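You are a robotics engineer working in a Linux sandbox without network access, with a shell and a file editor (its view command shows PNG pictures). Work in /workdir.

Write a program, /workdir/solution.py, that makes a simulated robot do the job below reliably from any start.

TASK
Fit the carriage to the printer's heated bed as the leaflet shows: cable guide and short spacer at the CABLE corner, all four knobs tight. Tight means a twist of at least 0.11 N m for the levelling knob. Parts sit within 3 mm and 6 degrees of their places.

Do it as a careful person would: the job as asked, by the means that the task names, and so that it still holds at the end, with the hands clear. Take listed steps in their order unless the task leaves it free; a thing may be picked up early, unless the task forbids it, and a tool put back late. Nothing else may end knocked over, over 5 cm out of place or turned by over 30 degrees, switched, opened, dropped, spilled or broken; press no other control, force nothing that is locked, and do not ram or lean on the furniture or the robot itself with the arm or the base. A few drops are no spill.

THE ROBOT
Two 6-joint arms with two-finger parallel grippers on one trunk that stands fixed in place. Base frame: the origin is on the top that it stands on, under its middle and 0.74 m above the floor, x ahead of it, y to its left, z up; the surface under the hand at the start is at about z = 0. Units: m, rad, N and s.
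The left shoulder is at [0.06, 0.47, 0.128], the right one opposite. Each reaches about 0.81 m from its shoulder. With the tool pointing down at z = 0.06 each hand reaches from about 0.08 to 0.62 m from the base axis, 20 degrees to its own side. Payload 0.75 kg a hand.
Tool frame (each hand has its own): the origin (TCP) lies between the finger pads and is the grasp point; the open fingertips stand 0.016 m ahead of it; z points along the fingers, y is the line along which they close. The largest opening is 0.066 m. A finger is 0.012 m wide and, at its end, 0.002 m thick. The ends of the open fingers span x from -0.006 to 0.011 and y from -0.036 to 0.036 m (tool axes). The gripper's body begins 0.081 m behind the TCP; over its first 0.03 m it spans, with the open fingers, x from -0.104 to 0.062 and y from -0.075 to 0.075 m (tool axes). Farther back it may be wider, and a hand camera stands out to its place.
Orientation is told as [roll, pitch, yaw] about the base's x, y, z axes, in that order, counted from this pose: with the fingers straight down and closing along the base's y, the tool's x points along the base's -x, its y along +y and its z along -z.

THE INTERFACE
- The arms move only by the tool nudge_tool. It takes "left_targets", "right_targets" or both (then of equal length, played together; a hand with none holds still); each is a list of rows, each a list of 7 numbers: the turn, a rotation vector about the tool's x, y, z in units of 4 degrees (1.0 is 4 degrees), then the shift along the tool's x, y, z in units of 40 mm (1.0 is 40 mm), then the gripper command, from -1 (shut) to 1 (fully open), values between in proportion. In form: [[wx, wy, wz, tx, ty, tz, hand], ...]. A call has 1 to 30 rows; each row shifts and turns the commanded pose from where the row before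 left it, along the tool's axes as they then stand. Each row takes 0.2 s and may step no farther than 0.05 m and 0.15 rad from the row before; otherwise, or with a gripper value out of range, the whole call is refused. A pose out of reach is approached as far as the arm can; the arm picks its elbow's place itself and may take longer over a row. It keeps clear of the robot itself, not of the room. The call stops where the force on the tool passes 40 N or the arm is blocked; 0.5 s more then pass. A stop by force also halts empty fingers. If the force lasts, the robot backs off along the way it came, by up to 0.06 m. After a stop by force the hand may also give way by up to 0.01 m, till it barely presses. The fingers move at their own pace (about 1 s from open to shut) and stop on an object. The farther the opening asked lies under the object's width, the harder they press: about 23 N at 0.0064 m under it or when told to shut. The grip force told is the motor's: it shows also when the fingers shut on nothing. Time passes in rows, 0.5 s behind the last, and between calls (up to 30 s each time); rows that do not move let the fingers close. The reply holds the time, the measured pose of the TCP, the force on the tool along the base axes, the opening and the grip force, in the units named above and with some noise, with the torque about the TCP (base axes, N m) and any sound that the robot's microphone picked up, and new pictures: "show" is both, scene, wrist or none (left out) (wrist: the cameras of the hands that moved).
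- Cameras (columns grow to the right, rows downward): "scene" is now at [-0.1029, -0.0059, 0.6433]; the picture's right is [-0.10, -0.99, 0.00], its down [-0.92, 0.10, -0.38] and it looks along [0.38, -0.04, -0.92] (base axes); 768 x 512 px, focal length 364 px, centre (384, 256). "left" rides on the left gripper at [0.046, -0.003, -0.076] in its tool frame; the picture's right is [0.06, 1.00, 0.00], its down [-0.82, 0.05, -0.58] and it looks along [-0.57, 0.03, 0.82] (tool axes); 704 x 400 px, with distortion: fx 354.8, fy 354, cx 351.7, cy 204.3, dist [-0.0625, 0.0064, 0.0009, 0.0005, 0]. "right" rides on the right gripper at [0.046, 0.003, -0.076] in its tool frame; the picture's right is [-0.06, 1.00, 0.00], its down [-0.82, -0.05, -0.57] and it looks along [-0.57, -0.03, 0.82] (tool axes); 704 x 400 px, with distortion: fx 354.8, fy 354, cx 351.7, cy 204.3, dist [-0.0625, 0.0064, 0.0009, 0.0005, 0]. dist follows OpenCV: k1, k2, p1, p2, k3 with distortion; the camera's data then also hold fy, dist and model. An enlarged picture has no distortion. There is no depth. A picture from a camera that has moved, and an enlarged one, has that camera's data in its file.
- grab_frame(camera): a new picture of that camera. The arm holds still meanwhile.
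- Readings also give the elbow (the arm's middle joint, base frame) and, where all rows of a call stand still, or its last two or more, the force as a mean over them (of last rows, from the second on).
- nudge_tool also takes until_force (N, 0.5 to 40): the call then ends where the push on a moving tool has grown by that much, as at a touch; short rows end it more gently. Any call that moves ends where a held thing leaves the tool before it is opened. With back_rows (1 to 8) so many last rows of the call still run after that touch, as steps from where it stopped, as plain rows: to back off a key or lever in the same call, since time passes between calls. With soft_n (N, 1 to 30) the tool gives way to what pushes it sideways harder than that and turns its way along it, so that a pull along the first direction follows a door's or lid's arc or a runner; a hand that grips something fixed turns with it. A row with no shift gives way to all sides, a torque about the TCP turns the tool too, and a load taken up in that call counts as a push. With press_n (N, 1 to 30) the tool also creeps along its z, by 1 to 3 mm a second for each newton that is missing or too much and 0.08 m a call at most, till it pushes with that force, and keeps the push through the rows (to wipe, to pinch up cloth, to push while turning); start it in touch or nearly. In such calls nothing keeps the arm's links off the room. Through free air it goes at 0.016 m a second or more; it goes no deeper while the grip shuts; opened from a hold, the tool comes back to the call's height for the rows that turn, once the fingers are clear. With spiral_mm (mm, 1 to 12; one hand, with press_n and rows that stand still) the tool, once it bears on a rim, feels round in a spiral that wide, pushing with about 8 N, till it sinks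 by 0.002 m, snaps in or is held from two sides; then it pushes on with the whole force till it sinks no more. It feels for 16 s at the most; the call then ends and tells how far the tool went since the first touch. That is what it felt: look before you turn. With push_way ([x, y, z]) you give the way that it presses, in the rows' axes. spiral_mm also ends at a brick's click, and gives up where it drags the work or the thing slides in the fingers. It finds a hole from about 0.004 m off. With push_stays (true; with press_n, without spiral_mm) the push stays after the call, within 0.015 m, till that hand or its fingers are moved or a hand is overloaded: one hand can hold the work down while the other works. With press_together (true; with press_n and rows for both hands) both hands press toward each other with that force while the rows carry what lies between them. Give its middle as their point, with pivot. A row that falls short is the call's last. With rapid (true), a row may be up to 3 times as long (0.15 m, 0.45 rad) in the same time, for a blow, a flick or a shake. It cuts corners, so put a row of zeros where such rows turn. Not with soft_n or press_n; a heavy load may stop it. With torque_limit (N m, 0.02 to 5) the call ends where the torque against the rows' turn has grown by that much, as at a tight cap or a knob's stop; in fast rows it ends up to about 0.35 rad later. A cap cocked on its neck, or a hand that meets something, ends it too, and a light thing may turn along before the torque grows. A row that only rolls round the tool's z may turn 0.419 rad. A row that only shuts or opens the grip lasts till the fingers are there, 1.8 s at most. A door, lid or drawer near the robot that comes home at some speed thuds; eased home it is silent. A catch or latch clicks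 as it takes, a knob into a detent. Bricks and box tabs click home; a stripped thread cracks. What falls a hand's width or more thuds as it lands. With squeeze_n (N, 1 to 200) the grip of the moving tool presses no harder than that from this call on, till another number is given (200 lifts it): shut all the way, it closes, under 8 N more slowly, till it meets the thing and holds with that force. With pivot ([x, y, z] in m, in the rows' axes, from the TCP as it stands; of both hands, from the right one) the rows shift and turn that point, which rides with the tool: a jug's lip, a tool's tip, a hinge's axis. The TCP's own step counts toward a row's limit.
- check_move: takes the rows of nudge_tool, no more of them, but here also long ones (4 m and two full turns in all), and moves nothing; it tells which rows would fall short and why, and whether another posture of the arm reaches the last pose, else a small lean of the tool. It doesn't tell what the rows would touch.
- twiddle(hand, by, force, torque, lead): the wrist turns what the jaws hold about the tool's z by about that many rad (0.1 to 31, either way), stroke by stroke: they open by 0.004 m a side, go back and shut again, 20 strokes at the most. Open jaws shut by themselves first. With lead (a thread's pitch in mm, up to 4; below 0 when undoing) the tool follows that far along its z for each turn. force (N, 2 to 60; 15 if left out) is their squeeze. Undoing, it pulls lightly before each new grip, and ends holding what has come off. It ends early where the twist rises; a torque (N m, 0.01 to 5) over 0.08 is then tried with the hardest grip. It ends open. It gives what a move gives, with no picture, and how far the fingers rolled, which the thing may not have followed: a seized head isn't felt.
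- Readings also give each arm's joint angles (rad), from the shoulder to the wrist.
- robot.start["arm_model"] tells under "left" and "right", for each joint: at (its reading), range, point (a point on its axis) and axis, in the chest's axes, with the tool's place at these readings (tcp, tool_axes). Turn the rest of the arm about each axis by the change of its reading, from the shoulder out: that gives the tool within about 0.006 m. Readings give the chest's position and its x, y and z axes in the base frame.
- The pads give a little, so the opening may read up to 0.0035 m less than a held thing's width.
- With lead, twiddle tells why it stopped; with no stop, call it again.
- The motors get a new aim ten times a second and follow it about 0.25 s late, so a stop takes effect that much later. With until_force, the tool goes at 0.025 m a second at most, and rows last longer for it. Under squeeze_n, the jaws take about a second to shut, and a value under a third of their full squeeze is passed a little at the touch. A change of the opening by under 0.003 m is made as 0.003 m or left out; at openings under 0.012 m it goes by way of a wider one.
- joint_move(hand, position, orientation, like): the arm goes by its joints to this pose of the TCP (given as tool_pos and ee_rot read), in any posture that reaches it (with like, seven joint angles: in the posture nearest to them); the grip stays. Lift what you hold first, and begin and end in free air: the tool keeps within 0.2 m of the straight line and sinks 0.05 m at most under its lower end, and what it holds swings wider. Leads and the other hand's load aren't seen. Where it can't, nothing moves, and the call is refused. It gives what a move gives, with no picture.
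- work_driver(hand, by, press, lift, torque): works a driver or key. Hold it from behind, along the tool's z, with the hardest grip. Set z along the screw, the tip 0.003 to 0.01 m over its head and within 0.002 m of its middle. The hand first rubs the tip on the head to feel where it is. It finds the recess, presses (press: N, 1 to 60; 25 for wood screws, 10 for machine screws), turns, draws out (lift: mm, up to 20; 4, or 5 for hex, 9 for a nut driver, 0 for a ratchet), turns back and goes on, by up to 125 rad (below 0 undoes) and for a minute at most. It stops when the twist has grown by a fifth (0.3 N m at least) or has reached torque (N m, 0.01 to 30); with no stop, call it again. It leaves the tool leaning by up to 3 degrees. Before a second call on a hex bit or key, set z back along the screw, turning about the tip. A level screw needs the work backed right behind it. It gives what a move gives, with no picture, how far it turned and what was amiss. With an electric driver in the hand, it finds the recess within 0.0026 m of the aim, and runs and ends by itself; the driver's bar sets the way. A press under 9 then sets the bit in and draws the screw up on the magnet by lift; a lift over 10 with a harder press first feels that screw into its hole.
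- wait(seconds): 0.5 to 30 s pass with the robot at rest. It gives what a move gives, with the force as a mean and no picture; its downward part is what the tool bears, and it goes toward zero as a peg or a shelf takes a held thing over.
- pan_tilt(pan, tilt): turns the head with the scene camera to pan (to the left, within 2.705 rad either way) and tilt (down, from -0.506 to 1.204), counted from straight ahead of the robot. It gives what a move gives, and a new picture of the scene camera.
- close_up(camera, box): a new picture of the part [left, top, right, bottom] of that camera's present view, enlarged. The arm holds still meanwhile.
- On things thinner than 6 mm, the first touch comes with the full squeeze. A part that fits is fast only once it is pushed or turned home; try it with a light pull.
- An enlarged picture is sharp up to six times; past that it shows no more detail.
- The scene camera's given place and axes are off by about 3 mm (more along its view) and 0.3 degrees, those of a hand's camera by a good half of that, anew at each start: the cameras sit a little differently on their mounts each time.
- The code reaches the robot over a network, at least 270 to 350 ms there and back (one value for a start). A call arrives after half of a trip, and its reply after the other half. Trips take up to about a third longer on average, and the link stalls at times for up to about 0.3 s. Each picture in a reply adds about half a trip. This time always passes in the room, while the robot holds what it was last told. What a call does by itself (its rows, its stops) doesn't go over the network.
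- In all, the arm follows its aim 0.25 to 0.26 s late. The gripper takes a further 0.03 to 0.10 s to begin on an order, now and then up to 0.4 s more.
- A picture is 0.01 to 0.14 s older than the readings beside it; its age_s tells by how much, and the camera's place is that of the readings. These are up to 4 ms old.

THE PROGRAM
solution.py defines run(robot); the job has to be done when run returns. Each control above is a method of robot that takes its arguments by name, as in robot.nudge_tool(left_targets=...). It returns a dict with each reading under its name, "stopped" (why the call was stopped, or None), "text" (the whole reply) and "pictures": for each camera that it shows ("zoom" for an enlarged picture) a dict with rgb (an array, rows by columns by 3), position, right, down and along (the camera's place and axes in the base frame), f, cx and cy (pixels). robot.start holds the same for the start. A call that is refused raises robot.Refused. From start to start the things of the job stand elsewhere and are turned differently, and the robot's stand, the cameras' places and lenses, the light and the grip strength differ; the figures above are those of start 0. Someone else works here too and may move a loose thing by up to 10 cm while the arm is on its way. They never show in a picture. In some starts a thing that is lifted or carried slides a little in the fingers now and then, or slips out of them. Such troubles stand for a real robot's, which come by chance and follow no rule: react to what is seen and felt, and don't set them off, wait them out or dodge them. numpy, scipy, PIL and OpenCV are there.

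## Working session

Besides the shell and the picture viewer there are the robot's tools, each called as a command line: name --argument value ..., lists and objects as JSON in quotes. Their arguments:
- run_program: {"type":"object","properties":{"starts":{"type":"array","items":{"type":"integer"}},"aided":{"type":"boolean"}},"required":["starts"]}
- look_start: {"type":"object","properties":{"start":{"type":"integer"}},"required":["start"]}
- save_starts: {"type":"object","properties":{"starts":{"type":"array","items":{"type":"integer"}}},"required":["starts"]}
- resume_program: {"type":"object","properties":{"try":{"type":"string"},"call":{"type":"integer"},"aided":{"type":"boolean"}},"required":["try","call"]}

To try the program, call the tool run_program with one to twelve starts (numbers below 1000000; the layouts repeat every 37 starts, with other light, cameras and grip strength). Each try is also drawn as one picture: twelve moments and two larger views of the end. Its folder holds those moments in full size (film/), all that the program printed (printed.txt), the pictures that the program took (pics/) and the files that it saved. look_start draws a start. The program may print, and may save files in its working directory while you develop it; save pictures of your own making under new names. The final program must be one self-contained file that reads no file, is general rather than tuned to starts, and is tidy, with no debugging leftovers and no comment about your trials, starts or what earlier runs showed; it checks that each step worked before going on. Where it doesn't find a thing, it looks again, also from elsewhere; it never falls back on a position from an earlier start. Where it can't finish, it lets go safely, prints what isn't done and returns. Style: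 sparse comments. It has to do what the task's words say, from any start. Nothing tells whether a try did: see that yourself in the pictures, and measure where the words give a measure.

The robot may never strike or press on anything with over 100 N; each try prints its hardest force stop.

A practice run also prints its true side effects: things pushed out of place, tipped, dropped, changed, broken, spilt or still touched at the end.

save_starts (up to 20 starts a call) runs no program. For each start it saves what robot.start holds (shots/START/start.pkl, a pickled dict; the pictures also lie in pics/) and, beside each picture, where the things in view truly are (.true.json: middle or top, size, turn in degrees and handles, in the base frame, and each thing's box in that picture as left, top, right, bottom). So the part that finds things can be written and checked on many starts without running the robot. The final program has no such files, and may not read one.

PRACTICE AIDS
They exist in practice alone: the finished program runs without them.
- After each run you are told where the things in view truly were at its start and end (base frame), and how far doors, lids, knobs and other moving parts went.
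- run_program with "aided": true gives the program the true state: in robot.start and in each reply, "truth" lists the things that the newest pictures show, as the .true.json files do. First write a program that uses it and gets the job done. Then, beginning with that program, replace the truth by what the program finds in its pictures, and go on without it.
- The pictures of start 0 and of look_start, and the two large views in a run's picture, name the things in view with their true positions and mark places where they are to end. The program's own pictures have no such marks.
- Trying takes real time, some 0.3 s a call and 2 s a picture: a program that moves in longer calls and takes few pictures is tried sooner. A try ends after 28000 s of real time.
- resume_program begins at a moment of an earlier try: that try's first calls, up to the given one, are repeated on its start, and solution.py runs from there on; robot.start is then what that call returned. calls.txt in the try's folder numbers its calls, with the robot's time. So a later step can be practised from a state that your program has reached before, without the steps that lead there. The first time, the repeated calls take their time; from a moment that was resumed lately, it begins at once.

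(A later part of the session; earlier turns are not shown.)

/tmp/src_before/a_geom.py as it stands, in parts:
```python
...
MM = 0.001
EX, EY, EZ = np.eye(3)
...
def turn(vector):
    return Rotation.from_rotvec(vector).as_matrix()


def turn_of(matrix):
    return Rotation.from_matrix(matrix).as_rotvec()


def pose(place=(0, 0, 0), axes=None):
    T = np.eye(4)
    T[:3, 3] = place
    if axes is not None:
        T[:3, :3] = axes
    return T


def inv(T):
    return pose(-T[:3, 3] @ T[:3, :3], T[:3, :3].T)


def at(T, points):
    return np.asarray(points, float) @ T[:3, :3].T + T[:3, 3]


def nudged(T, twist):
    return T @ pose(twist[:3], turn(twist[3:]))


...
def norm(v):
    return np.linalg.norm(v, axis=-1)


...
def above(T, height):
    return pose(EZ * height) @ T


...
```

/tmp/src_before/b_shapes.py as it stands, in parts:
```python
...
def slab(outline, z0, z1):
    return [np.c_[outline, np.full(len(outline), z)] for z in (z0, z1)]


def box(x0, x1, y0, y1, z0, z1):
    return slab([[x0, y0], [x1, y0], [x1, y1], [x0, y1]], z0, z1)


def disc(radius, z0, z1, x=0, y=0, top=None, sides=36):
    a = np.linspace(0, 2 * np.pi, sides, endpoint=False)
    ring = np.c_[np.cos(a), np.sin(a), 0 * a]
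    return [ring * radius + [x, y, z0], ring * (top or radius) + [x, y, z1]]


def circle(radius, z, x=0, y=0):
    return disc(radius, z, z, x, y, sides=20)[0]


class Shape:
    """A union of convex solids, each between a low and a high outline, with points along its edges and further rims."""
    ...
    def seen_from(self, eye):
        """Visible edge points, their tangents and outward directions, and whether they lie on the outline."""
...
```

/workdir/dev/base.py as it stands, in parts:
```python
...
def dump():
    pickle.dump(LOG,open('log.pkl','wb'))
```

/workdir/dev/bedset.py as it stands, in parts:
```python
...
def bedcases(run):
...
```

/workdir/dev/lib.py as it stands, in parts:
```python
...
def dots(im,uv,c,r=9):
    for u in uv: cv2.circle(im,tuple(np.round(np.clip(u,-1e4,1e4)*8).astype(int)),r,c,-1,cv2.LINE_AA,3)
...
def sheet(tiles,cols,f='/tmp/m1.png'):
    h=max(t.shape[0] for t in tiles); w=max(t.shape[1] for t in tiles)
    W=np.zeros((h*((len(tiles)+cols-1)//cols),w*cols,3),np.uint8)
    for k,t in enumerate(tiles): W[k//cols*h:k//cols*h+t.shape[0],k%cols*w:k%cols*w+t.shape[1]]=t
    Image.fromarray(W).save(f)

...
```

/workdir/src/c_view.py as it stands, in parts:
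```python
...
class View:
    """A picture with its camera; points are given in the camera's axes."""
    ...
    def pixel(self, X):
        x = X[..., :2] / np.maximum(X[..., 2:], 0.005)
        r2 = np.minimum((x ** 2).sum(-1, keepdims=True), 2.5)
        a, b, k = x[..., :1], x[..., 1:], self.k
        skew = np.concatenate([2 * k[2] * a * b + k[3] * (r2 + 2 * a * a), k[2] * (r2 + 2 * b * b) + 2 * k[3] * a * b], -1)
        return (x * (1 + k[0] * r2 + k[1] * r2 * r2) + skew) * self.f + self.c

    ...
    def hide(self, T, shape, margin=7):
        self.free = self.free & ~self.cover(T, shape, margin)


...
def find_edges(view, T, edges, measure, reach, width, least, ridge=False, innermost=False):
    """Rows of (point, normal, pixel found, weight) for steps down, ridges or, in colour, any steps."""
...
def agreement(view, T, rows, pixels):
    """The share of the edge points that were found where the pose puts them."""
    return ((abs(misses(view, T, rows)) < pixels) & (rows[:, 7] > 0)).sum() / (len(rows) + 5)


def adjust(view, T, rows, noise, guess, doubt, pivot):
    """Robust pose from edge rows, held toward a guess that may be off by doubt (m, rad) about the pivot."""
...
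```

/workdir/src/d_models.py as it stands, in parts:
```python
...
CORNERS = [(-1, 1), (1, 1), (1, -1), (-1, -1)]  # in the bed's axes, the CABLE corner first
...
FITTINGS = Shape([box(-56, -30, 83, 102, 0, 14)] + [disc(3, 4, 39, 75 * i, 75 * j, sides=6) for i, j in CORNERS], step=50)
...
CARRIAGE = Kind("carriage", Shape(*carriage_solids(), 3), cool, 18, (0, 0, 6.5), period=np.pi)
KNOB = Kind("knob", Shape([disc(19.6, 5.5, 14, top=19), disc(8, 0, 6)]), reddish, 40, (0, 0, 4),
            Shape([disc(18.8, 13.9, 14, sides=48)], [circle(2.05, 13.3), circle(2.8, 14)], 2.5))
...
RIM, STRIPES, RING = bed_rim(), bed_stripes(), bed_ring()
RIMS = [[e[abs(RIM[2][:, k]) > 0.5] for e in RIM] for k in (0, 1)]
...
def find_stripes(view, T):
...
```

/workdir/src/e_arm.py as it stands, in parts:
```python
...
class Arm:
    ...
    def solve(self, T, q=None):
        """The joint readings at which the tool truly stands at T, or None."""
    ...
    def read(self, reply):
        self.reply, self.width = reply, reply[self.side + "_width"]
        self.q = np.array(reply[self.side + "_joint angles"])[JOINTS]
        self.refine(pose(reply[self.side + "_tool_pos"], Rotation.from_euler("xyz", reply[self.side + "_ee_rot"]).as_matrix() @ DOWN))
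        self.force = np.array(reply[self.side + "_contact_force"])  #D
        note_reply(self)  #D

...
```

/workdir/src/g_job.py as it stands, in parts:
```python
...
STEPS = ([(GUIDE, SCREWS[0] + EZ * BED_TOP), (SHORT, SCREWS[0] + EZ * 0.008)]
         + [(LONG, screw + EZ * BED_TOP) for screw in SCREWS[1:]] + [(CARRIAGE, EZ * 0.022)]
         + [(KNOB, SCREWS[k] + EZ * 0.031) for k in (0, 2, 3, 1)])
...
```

```bash
cd /workdir/dev && cat b3.py | head -30; cat > f1.py <<'E'
exec(open('/workdir/dev/bedset.py').read())
out=[]
import itertools
for run in ['012_start0','012_start2','012_start3','012_start4','012_start5','012_start6','012_start7','012_start8','013_start6','014_start6','015_start5','015_start7','015_start9','015_start10']:
    try:
        cs=[c for c in bedcases(run) if any(k is CARRIAGE for k,_ in c[3])]
    except Exception as e:
        print(run,e); continue
    print(run,len(cs),end=': ')
    for call,v,T,load,held,mount in cs:
        eye=inv(T)[:3,3]
        print(f"{call}({len(load)}{'h' if held else ''},{eye[2]*1e3:.0f})",end=' ')
    print()
E
python3 f1.py | cut -c1-400
```

```text
exec(open('/workdir/dev/bedset.py').read())
def show(v,T,load):
    im=(255*(v.rgb/255)**.75).astype(np.uint8)
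    k=2
    im=cv2.resize(im,None,fx=k,fy=k,interpolation=cv2.INTER_CUBIC)
    def d(P,T,c):
        X=at(T,P); X=X[(X[:,2]>0.02)&(norm(X[:,:2])<1.45*X[:,2])]; uv=v.pixel(X)
        ok=((uv>0)&(uv<v.size-1)).all(1); uv=uv[ok]; uv=uv[v.free[uv[:,1].astype(int),uv[:,0].astype(int)]>0]
        dots(im,uv*k+0.5,c,11)
    d(RIM[0],T,(255,255,0))
    d(np.array([s + EZ * z for s in SCREWS for z in np.arange(4, 39, 4.25) * MM]),T,(255,0,0))
    for kind,seat in load:
        if kind is CARRIAGE: d(kind.shape.seen_from(inv(T@seat)[:3,3])[0],T@seat,(255,0,255))
    return im[:,300:1100]
if __name__=='__main__':
  tiles=[]
  for spec in sys.argv[1:]:
    run,want=spec.split(':')
    for call,v,T,load,held,mount in bedcases(run):
        if call!=int(want): continue
        near=at(inv(T)@inv(mount),[0,0,0])*[1,1,0]
        T2,a=fit_bed(v,T,0.003,(0.002,0.008),at(T,near),load); print(a)
        tiles.append(show(v,T2,load))
  sheet(tiles,2)
012_start0 0: 
012_start2 58: 246(6,152) 264(6h,146) 270(6h,142) 273(6h,140) 276(6h,141) 280(6h,142) 286(6h,146) 291(6h,139) 294(6h,140) 297(6h,141) 300(6h,140) 306(6h,148) 309(6h,140) 312(6h,139) 315(6h,140) 320(6h,140) 326(6h,147) 330(6h,140) 336(6h,140) 340(6h,140) 346(6h,140) 352(6h,148) 355(6h,141) 359(6h,141) 363(6h,142) 366(6h,140) 395(6h,151) 399(6h,141) 402(6h,140) 407(6h,140) 410(6h,142) 416(6h,149) 42
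012_start3 0: 
012_start4 0: 
012_start5 0: 
012_start6 78: 245(6,151) 264(6h,144) 268(6h,139) 272(6h,139) 275(6h,138) 278(6h,138) 284(6h,146) 288(6h,136) 291(6h,138) 294(6h,136) 298(6h,135) 304(6h,143) 307(6h,137) 310(6h,138) 313(6h,137) 317(6h,138) 323(6h,142) 327(6h,138) 333(6h,136) 336(6h,137) 341(6h,137) 347(6h,141) 352(6h,135) 355(6h,134) 358(6h,135) 361(6h,133) 389(6h,146) 392(6h,138) 395(6h,138) 399(6h,137) 402(6h,140) 408(6h,147) 41
012_start7 15: 291(6,150) 310(6h,146) 315(6h,136) 318(6h,138) 321(6h,135) 324(6h,139) 331(7,148) 346(7,126) 372(7,126) 390(7,125) 399(7,123) 418(7,126) 436(7,127) 443(7,123) 470(7,125) 
012_start8 17: 318(6,149) 338(6h,147) 343(6h,135) 347(6h,135) 351(6h,138) 355(6h,136) 362(7,149) 373(7,128) 379(7,124) 397(7,127) 403(7,123) 419(7,126) 425(7,123) 441(7,121) 460(7,120) 477(7,126) 483(7,121) 
013_start6 [Errno 2] No such file or directory: '/workdir/runs/013_start6/fits.pkl'
014_start6 [Errno 2] No such file or directory: '/workdir/runs/014_start6/fits.pkl'
015_start5 0: 
015_start7 14: 335(6,153) 354(6h,163) 357(6h,192) 370(7,142) 504(7h,166) 531(7h,170) 540(7h,168) 549(7h,168) 559(8,143) 734(8h,174) 746(9,148) 823(9h,168) 847(9h,162) 859(10,146) 
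015_start9 15: 349(6,147) 370(6h,153) 383(7,138) 460(7h,167) 485(7h,163) 498(8,147) 519(7h,165) 542(7h,166) 555(8,147) 576(7h,164) 600(7h,164) 613(8,147) 640(7h,164) 652(7h,167) 667(8,141) 
015_start10 10: 293(6,150) 314(6h,160) 332(7,134) 423(7h,166) 448(7h,167) 460(8,153) 568(8h,162) 602(8h,171) 612(9,150) 755(9h,166) 
```

```bash
cd /workdir/dev && cat > f2.py <<'E'
exec(open('/workdir/dev/bedset.py').read())
want={'012_start2':[246],'012_start6':[245],'012_start7':[291],'012_start8':[318],'015_start7':[335,354,357,370,504,531,559,734],'015_start9':[349,370,383,460,498,542],'015_start10':[293,314,332,423,460,568]}
CS=[]
def bare(view,guess,load,pivot):
    T,free=guess,view.free
    scale=view.f[0]/abs(inv(T)[2,3]); finest=max(2.5,0.7*MM*scale)
    for span in (3*finest,2*finest,1.3*finest,finest,finest):
        for kind,seat in load[::-1]: view.hide(above(T@seat,0)@pose(EZ*0.001),kind.shape,9)
        view.hide(T,FITTINGS,2)
        rims=[find_edges(view,T,rim,blue,span,3,0.08) for rim in RIMS]
        st=find_stripes(view,T)
        sets=rims+[st]
        rows=np.vstack([r*([1]*7+[t]) for r,t in zip(sets,(1,1,.5))])
        T,view.free=adjust(view,T,rows,span/4,guess,(0.01,0.05),pivot),free
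    return T,[(agreement(view,T,r,finest*.5),len(r)) for r in sets]
for run,calls in want.items():
    for call,v,T,load,held,mount in bedcases(run):
        if call in calls:
            near=at(inv(T)@inv(mount),[0,0,0])*[1,1,0]
            T2,a=bare(v,T,load,at(T,near))
            print(run,call,len(load),held,[(round(x,2),n) for x,n in a],(at(inv(T)@T2,near)-near)*1e3,np.degrees(turn_of((inv(T)@T2)[:3,:3])))
            v.layers={}
            CS.append((run,call,v.rgb.astype(np.float16),{k:x for k,x in v.__dict__.items() if k!='rgb'},T2,len(load),near,a))
pickle.dump(CS,open('/tmp/cs.pkl','wb'))
E
python3 f2.py | sed 's/np.float64//g'
```

```text
012_start2 246 6 None [((0.9), 47), ((0.83), 36), ((0.95), 103)] [0.019 0.023 0.004] [-0.014  0.016 -0.018]
012_start6 245 6 None [((0.89), 48), ((0.85), 36), ((0.95), 104)] [-0.028  0.137  0.011] [-0.09  -0.015 -0.044]
012_start7 291 6 None [((0.88), 47), ((0.85), 36), ((0.95), 105)] [ 0.018  0.036 -0.007] [-0.007  0.014 -0.014]
012_start8 318 6 None [((0.88), 47), ((0.82), 35), ((0.95), 101)] [ 0.028  0.214 -0.01 ] [-0.096  0.021 -0.059]
015_start7 335 6 None [((0.9), 47), ((0.83), 36), ((0.96), 107)] [-0.34  -0.027  0.085] [-0.045 -0.332 -0.112]
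015_start7 354 6 knob [((0.89), 83), ((0.43), 16), ((0.55), 6)] [ 0.034  0.047 -3.276] [-1.056 -0.264  0.065]
015_start7 357 6 knob [((0.89), 89), ((0.71), 29), ((0.75), 15)] [ 0.191  0.288 -3.429] [-0.62  -0.706 -0.043]
015_start7 370 7 None [((0.91), 71), ((0.6), 15), ((0.68), 124)] [ 0.538 -0.154 -4.328] [-0.724 -1.004  0.174]
015_start7 504 7 knob [((0.79), 43), ((0.46), 19), ((0.81), 22)] [-0.246 -0.349 -0.008] [-0.317 -0.252 -0.164]
015_start7 531 7 knob [((0.9), 55), ((0.78), 49), ((0.71), 12)] [-0.001 -0.045  0.096] [-1.145  0.215 -0.002]
015_start7 559 8 None [((0.89), 71), ((0.81), 26), ((0.92), 88)] [-0.287  0.365 -2.335] [0.71  0.359 0.052]
015_start7 734 8 knob [((0.87), 55), ((0.75), 66), ((0.58), 7)] [ 0.086 -0.129 -0.806] [-1.515 -0.89   0.106]
015_start9 349 6 None [((0.88), 47), ((0.85), 35), ((0.95), 106)] [ 0.305 -0.106  0.075] [ 0.079  0.249 -0.147]
015_start9 370 6 knob [((0.9), 73), ((0.58), 14), ((0.29), 2)] [ 0.105  0.26  -2.639] [-0.677 -0.401  0.07 ]
015_start9 383 7 None [((0.86), 69), ((0.53), 14), ((0.69), 126)] [ 0.363  0.019 -2.942] [-0.727 -0.529  0.216]
015_start9 460 7 knob [((0.91), 48), ((0.71), 23), ((0.93), 63)] [ 0.082 -0.18  -0.536] [-0.117 -0.131 -0.026]
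015_start9 498 8 None [((0.88), 78), ((0.46), 34), ((0.87), 64)] [-0.319  0.088 -2.844] [-0.198  1.012  0.037]
015_start9 542 7 knob [((0.89), 91), ((0.48), 28), ((0.81), 26)] [-0.045 -0.048 -1.831] [ 0.301  0.377 -0.015]
015_start10 293 6 None [((0.89), 48), ((0.83), 36), ((0.79), 102)] [-0.092 -0.183  0.123] [ 0.083 -0.11  -0.042]
015_start10 314 6 knob [((0.86), 69), ((0.71), 23), ((0.44), 4)] [-0.12   0.076 -1.863] [-1.035  1.094 -0.016]
015_start10 332 7 None [((0.79), 66), ((0.14), 2), ((0.95), 105)] [ 0.658  0.632 -3.621] [-0.507 -0.874 -0.006]
015_start10 423 7 knob [((0.72), 27), ((0.5), 29), ((0.86), 65)] [ 0.109  0.84  -0.364] [ 0.545 -0.104  0.251]
015_start10 460 8 None [((0.81), 26), ((0.83), 24), ((0.81), 21)] [0.004 0.095 0.139] [-0.382  0.204 -0.09 ]
015_start10 568 8 knob [((0.64), 20), ((0.0), 4), ((0.95), 131)] [-0.256 -0.     0.128] [-0.081  0.508  0.131]
```

```bash
cd /workdir/dev && cat > f3.py <<'E'
exec(open('/workdir/dev/lib.py').read())
def loadcs():
    out=[]
    for run,call,rgb,d,T,n,near,a in pickle.load(open('/tmp/cs.pkl','rb')):
        v=View.__new__(View); v.__dict__.update(d); v.rgb=rgb.astype(np.float32); v.layers={}
        out.append((run,call,v,T,n,near,a))
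    return out
def make(p):
    t,px,py,bx,by,bz,wx,wy,wr,w0,wz,wr2,wt,hr,hz,ax,ay,a1,a2,er,rh,hd,tip=p
    solids=[box(-px,px,-py,py,0,t),box(-bx,bx,-by,by,2,bz)]; rims=[box(-bx-.3,bx+.3,-by-.4,by+.4,t,t)[0]]
    for i,j in CORNERS:
        arm=np.array([[ax,py],[px,ay],[75+a1*.62,75-a1*.78],[75-a2*.62,75+a2*.78]])*[i,j]
        wheel=dict(x=wx*i,y=wy*j,sides=24)
        solids+=[slab(arm[::i*j],0,t),disc(er,0,t,75*i,75*j,sides=24),disc(wr,w0,wz,**wheel),disc(wr,wz,wt,top=wr2,**wheel)]
        rims+=[circle(rh,t-hd,75*i,75*j),circle(hr,hz,wx*i,wy*j)]
    return solids,rims
def mounted(p,z=22):
    solids,rims=make(p)
    screws=[disc(2,24,p[-1],75*i,75*j,sides=12) for i,j in CORNERS]
    return Shape([[o+z*EZ for o in s] for s in solids]+screws,[r+z*EZ for r in rims],2)
P0=[3,36,52,9,22,17.9,23,40,12.3,6.4,12,9.2,15.1,3.5,17,22,35,7.3,7.3,8.9,2.5,0.8,37.3]
P1=[4,36,52,9,22,19.9,23,40,12.3,7.4,13.5,9.2,16.6,3.5,18.5,22,35,7.3,7.3,8.9,2.5,0.8,37.8]
def show(v,T,shape,k=2,crop=None):
    im=(255*(v.rgb/255)**.75).astype(np.uint8)
    im=cv2.resize(im,None,fx=k,fy=k,interpolation=cv2.INTER_CUBIC)
    def d(P,c):
        X=at(T,P); X=X[(X[:,2]>0.02)&(norm(X[:,:2])<1.45*X[:,2])]; uv=v.pixel(X)
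        ok=((uv>0)&(uv<v.size-1)).all(1); uv=uv[ok]; uv=uv[v.free[uv[:,1].astype(int),uv[:,0].astype(int)]>0]
        dots(im,uv*k+(k-1)/2,c,9)
    d(RIM[0],(255,255,0)); d(shape.seen_from(inv(T)[:3,3])[0],(255,0,255))
    return im
if __name__=='__main__':
    CS=loadcs()
    t=[]
    for run,call,v,T,n,near,a in CS:
        if (run,call) in [('015_start7',335),('015_start7',357)]:
            t.append(show(v,T,mounted(P1))[:, 100:1300])
    sheet(t,1)
E
python3 f3.py
```

```text
(no output)
```

View /tmp/m1.png

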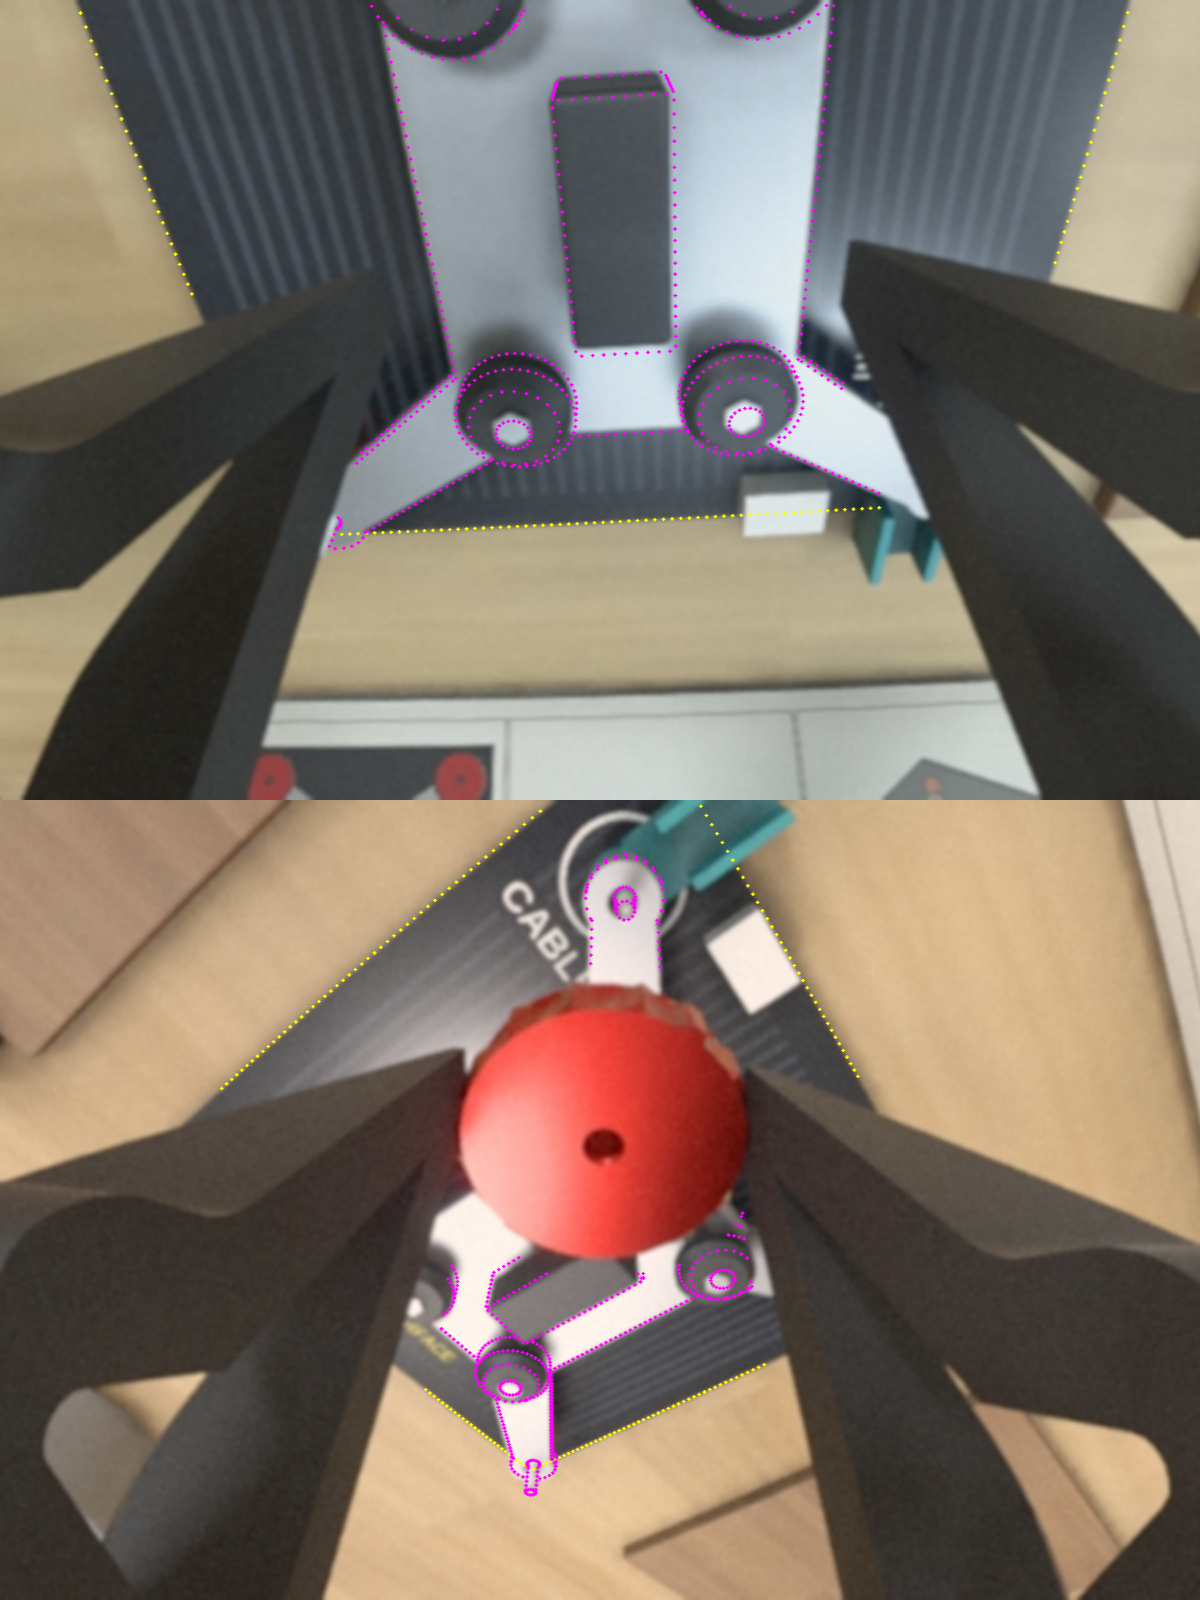

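```bash
cd /workdir/dev && cat > f4.py <<'E'
exec(open('/workdir/dev/f3.py').read().split("if __name__")[0])
from scipy.spatial import cKDTree
CS=loadcs()
p=np.array(P1,float); runs=sorted({c[0] for c in CS}); off={r:np.zeros(3) for r in runs}; Ts=[c[3] for c in CS]
n=len(p); N=n+3*len(runs)+6*len(CS)
def offT(o): return pose([o[0],o[1],0],turn(EZ*o[2]))
for it,span in enumerate([5,4,3.5,3,3,2.5,2.5,2.5]):
    S=mounted(p); D=[]
    for i in range(n):
        for h in (0.01,-0.01,0.003):
            q=p.copy(); q[i]+=h; S2=mounted(q)
            if S2.edges.shape==S.edges.shape: D.append((S2.edges[:,:3]-S.edges[:,:3])/h); break
        else: D.append(S.edges[:,:3]*0)
    D=np.array(D); D[norm(D)>0.004]=0; tree=cKDTree(S.edges[:,:3])
    H=np.zeros((N,N)); g=np.zeros(N); ag=[]
    for k,((run,call,v,_,nl,near,a),T) in enumerate(zip(CS,Ts)):
        free=v.free
        for kind,place in STEPS[6:nl]: v.hide(T@pose(place),KNOB.shape,9); v.hide(T@pose(place-EZ*.005),KNOB.shape,9)
        Tc=T@offT(off[run])
        car=find_edges(v,Tc,S.seen_from(inv(Tc)[:3,3])[:3],colour,span,2.5,0.05)
        ag.append(agreement(v,Tc,car,1.25))
        v.hide(T,S,7); v.hide(T,FITTINGS,2); v.hide(T@pose(STEPS[0][1]),Shape([disc(40,0,15)],step=50),2)
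        bed=np.vstack([find_edges(v,T,rim,blue,span,3,0.08) for rim in RIMS]+[find_stripes(v,T)*([1]*7+[.5])]); v.free=free
        for rows,TT,isc in ((car,Tc,1),(bed,T,0)):
            X=at(TT,rows[:,:3]); uv=v.pixel(X)
            slope=np.stack([((v.pixel(X+e*1e-5)-uv)*rows[:,3:5]).sum(1)*1e5 for e in np.eye(3)],1)
            miss=((rows[:,5:7]-uv)*rows[:,3:5]).sum(1); noise=span/4
            w=rows[:,7]/(noise*(1+(miss/noise)**2))**2*(1 if isc else 2)
            J=np.zeros((len(rows),N)); sl=slope@TT[:3,:3]
            o=n+3*len(runs)+6*k; J[:,o:o+6]=np.c_[sl,np.cross(rows[:,:3],sl)]
            if isc:
                idx=tree.query(rows[:,:3])[1]; J[:,:n]=np.einsum('pik,ik->ip',D[:,idx],sl)
                o=n+3*runs.index(run); J[:,o:o+2]=sl[:,:2]; J[:,o+2]=np.cross(rows[:,:3],sl)[:,2]
            H+=J.T@(J*w[:,None]); g+=J.T@(w*miss)
    pr=np.r_[np.full(n,1/0.5**2),np.tile([1/.0002**2,1/.0002**2,1/.002**2],len(runs)),np.tile([1/.002**2]*3+[1/.01**2]*3,len(CS))]
    x0=np.r_[np.zeros(n),np.concatenate([off[r] for r in runs]),np.zeros(6*len(CS))]
    d=np.linalg.solve(H+np.diag(pr),g-pr*x0)*1.5
    p+=d[:n]
    for j,r in enumerate(runs): off[r]=off[r]+d[n+3*j:n+3*j+3]
    Ts=[nudged(T,d[n+3*len(runs)+6*k:][:6]) for k,T in enumerate(Ts)]
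    print(it,np.round(np.mean(ag),3),np.round(p,1).tolist(),flush=True)
print({r:(o*1e3).round(2) for r,o in off.items()}); print(np.round(ag,2))
pickle.dump((p,off,Ts),open('/tmp/f4.pkl','wb'))
t=[]
for (run,call,v,_,nl,near,a),T in zip(CS,Ts):
    if (run,call) in [('015_start7',335),('015_start7',531)]:
        t.append(show(v,T@offT(off[run]),mounted(p))[:, 100:1300])
sheet(t,1)
E
time python3 f4.py
```

```text
0 0.497 [3.7, 35.9, 51.9, 8.8, 21.7, 19.2, 22.8, 39.7, 12.2, 8.3, 13.3, 9.3, 16.6, 3.5, 18.2, 21.7, 34.9, 7.2, 7.6, 9.0, 2.6, 0.8, 37.5]
1 0.694 [3.7, 35.9, 51.8, 8.8, 21.5, 19.2, 22.7, 39.4, 12.1, 9.3, 13.6, 9.2, 16.9, 3.6, 18.4, 21.4, 34.6, 7.2, 7.7, 9.0, 2.7, 0.8, 37.6]
2 0.768 [3.8, 35.9, 51.8, 8.8, 21.4, 19.3, 22.6, 39.2, 12.0, 9.7, 13.8, 9.1, 17.1, 3.6, 18.7, 21.4, 34.7, 7.2, 7.7, 9.0, 2.8, 0.7, 37.8]
3 0.795 [3.9, 35.9, 51.8, 8.8, 21.4, 19.4, 22.6, 39.1, 12.0, 9.9, 13.9, 9.1, 17.1, 3.6, 18.8, 21.4, 34.7, 7.2, 7.6, 9.0, 3.0, 0.5, 38.0]
4 0.793 [4.0, 35.9, 51.8, 8.8, 21.4, 19.5, 22.6, 39.1, 11.9, 9.9, 14.0, 9.1, 17.1, 3.5, 18.8, 21.4, 34.7, 7.3, 7.6, 9.0, 3.2, 0.2, 38.0]
5 0.794 [4.0, 35.9, 51.8, 8.8, 21.4, 19.5, 22.6, 39.1, 11.9, 10.0, 14.0, 9.0, 17.1, 3.5, 18.9, 21.3, 34.7, 7.3, 7.6, 9.0, 3.4, 0.1, 38.1]
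6 0.794 [4.0, 35.9, 51.8, 8.8, 21.3, 19.5, 22.6, 39.1, 11.9, 10.0, 14.0, 9.0, 17.1, 3.5, 18.9, 21.3, 34.7, 7.3, 7.6, 9.0, 3.4, -0.0, 38.1]
7 0.794 [4.0, 35.9, 51.8, 8.8, 21.3, 19.4, 22.6, 39.1, 11.9, 10.0, 14.0, 9.0, 17.1, 3.5, 18.9, 21.3, 34.7, 7.3, 7.6, 9.0, 3.5, -0.1, 38.1]
{'012_start2': array([-0.35, -0.08, -0.2 ]), '012_start6': array([-0.43,  0.09,  0.43]), '012_start7': array([-0.29, -0.28,  0.  ]), '012_start8': array([-0.17, -0.45,  0.27]), '015_start10': array([-0.47, -0.71,  0.6 ]), '015_start7': array([ 0.24, -0.7 , -1.76]), '015_start9': array([-0.65, -0.22, -0.4 ])}
[0.86 0.87 0.87 0.87 0.85 0.77 0.82 0.79 0.75 0.73 0.81 0.77 0.86 0.77 0.79 0.74 0.78 0.73 0.9  0.79 0.73 0.72 0.7  0.77]
real	0m16.637s
user	0m16.391s
sys	0m0.236s
```

View /tmp/m1.png

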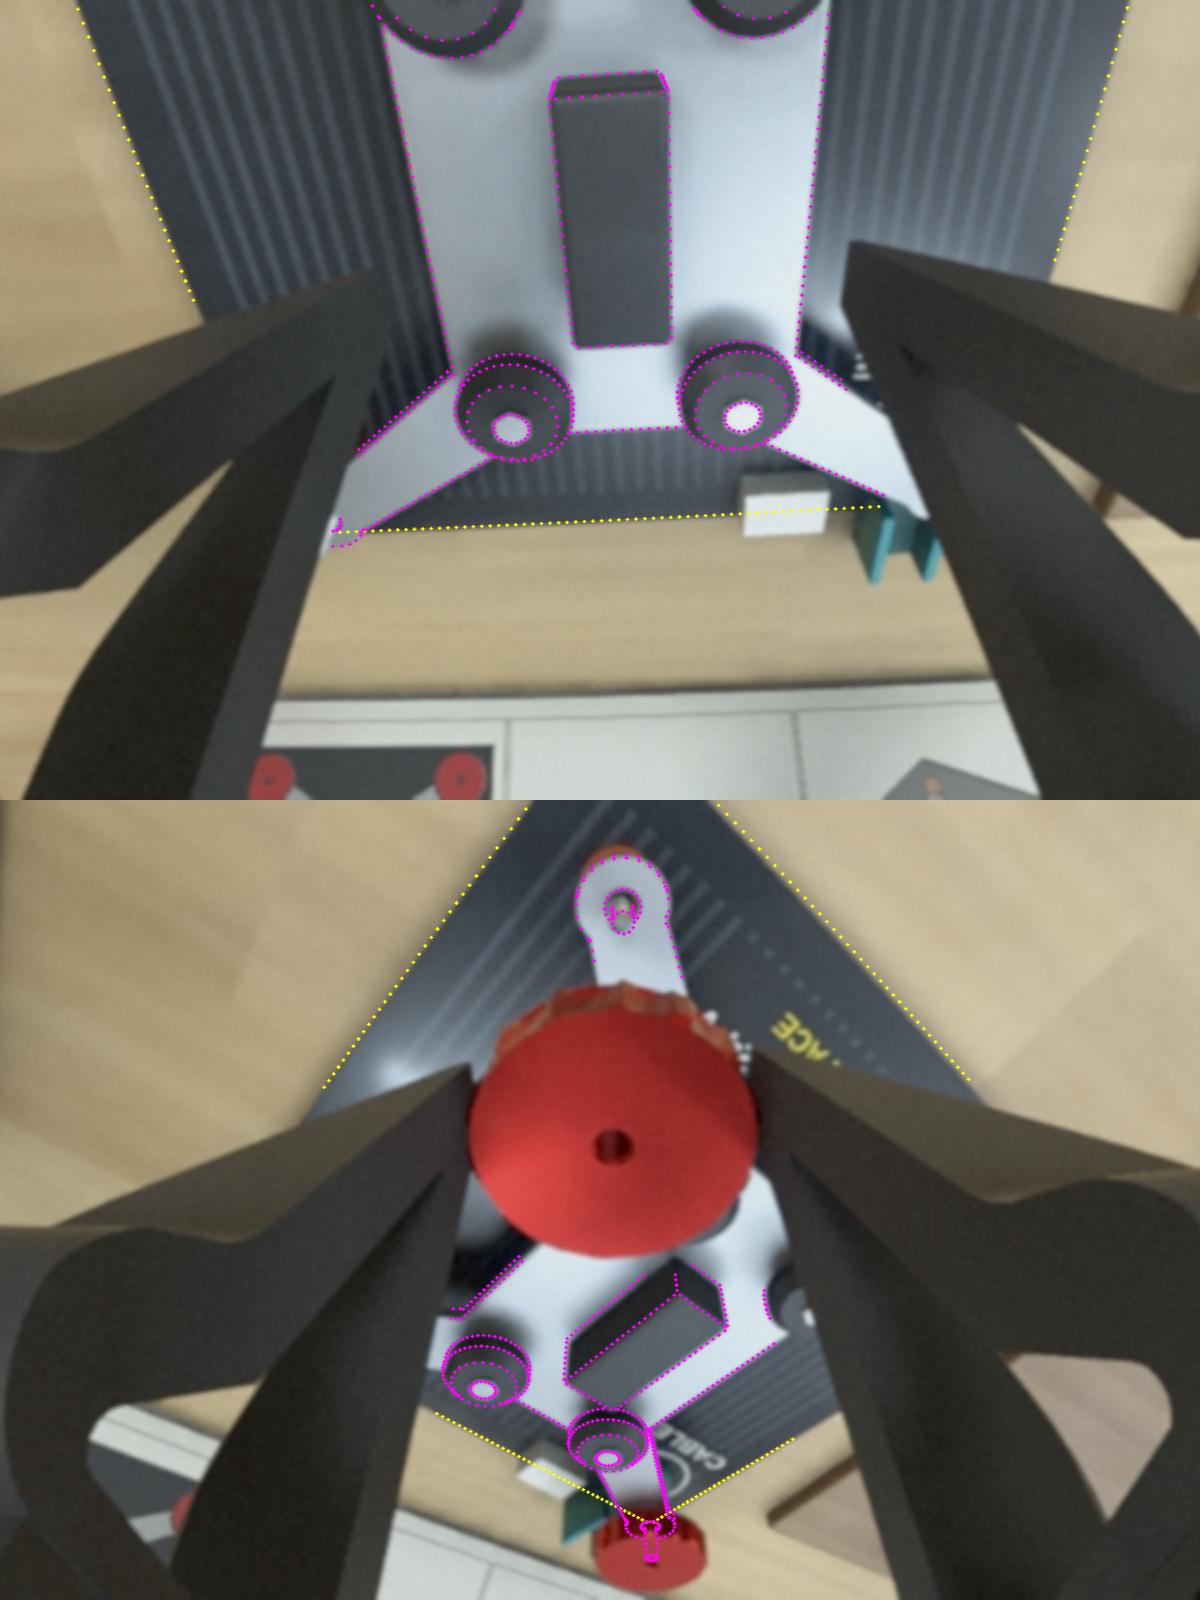

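```bash
cd /workdir && for r in 015_start7 015_start9 015_start10; do echo $r; grep -h "entry knob\|placed knob\|TROUBLE" runs/$r/log.txt | tr -s ' ' | cut -c1-110; done
```

```text
015_start7
[366 680] entry knob short 0.6 at [ 0.47 0.46 0.6 -1. -3.96 3.61]
[371 685] placed knob 0.78 off [ 0.19 0.92 -2.14] [-1.11 0.22 0.23]
[438 838] TROUBLE the knob is not where it was seen
[460 882] TROUBLE the knob is not where it was seen
[536 1025] entry knob short 6.1 at [ 0.58 -0.43 6.1 -3.79 -9.79 -0.17]
[545 1037] entry knob short 5.2 at [ 0.65 0.02 5.18 13.66 4.73 -0.47]
[555 1052] entry knob short 0.3 at [-1.04 0.1 0.29 1.14 1.5 -0.54]
[560 1058] placed knob 0.86 off [-0.63 0.65 -3.25] [-0.64 -0.93 -0.23]
[742 1309] entry knob short 1.3 at [-0.47 -0.48 1.32 -3.27 3.2 -2.02]
[747 1314] placed knob 0.85 off [-0.19 0.72 -1.96] [-1.2 -0. -0.21]
[855 1536] entry knob short 2.0 at [ 2.09 -2.21 2.01 -17.41 -9.64 -0.51]
[860 1541] placed knob 0.14 off [ 1.49 -1.17 -2.38] [0.55 1.01 0.03]
[860 1541] TROUBLE the knob does not sit in its place
[863 1550] TROUBLE the bed is not seen
[865 1553] TROUBLE the bed is not seen
[867 1556] TROUBLE the bed is not seen
[869 1559] TROUBLE the bed is not seen
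[871 1562] TROUBLE the bed is not seen
015_start9
[86 185] TROUBLE the short spacer is not where it was seen
[379 735] entry knob short -1.5 at [-0.39 1.04 -1.46 -1.05 1.71 -4.01]
[384 740] placed knob 0.86 off [-0.37 0.75 -3.24] [-0.95 -0.78 -0.06]
[494 964] entry knob short 2.4 at [ 3.31 -0.72 2.45 -9.2 -17.99 -0.47]
[499 970] placed knob 0.22 off [ 3.47 -0.75 -2.19] [0.59 0.22 0.14]
[499 970] TROUBLE the knob does not sit in its place
[551 1076] entry knob short 2.8 at [ 0.27 -2.47 2.84 -16.42 -3.78 -0.52]
[556 1081] placed knob 0.25 off [ 1.12 -2.63 -1.36] [ 0.79 0.23 -0. ]
[556 1081] TROUBLE the knob does not sit in its place
[609 1191] entry knob short 3.2 at [ 1.82 -1.62 3.24 -12.27 -0.07 -7.21]
[614 1196] placed knob 0.32 off [ 2.64 -0.65 2.89] [-0.99 0.67 0.07]
[614 1196] TROUBLE the knob does not sit in its place
[617 1204] TROUBLE the bed is not seen
[648 1261] entry knob short 4.1 at [ 2.2 0.78 4.16 0.49 -7.53 -3.02]
[663 1290] entry knob short 2.9 at [ 3.37 -0.71 3.01 -5.31 -20.66 -0.14]
[668 1295] placed knob 0.17 off [-1.68 1.36 1.67] [ 0.88 1.62 -0.14]
[668 1295] TROUBLE the knob does not sit in its place
[671 1303] TROUBLE the bed is not seen
015_start10
[328 637] entry knob short -0.6 at [-0.67 0.41 -0.64 2.16 0.61 3.69]
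[333 643] placed knob 0.85 off [ 0.28 1.23 -3.34] [-0.95 -1.15 -0.09]
[456 894] entry knob short -1.4 at [ 0.31 0.47 -1.38 1.74 5. 0.03]
[461 900] placed knob 0.82 off [-0.26 0.78 0.63] [-0.84 0.7 0.21]
[518 1026] TROUBLE the knob is not where it was seen
[568 1124] TROUBLE the left arm does not reach there
[608 1216] entry knob short 0.1 at [ 0.5 -0.18 0.09 -5.12 -6.53 4.81]
[613 1222] placed knob 0.86 off [-0.78 0.59 -2.06] [-0.36 -0.76 -0. ]
[755 1445] TROUBLE the left arm does not reach there
[759 1453] TROUBLE the left arm does not reach there
[762 1458] TROUBLE the left arm does not reach there
[765 1462] TROUBLE the left arm does not reach there
[768 1467] TROUBLE the left arm does not reach there
[771 1471] TROUBLE the left arm does not reach there
```

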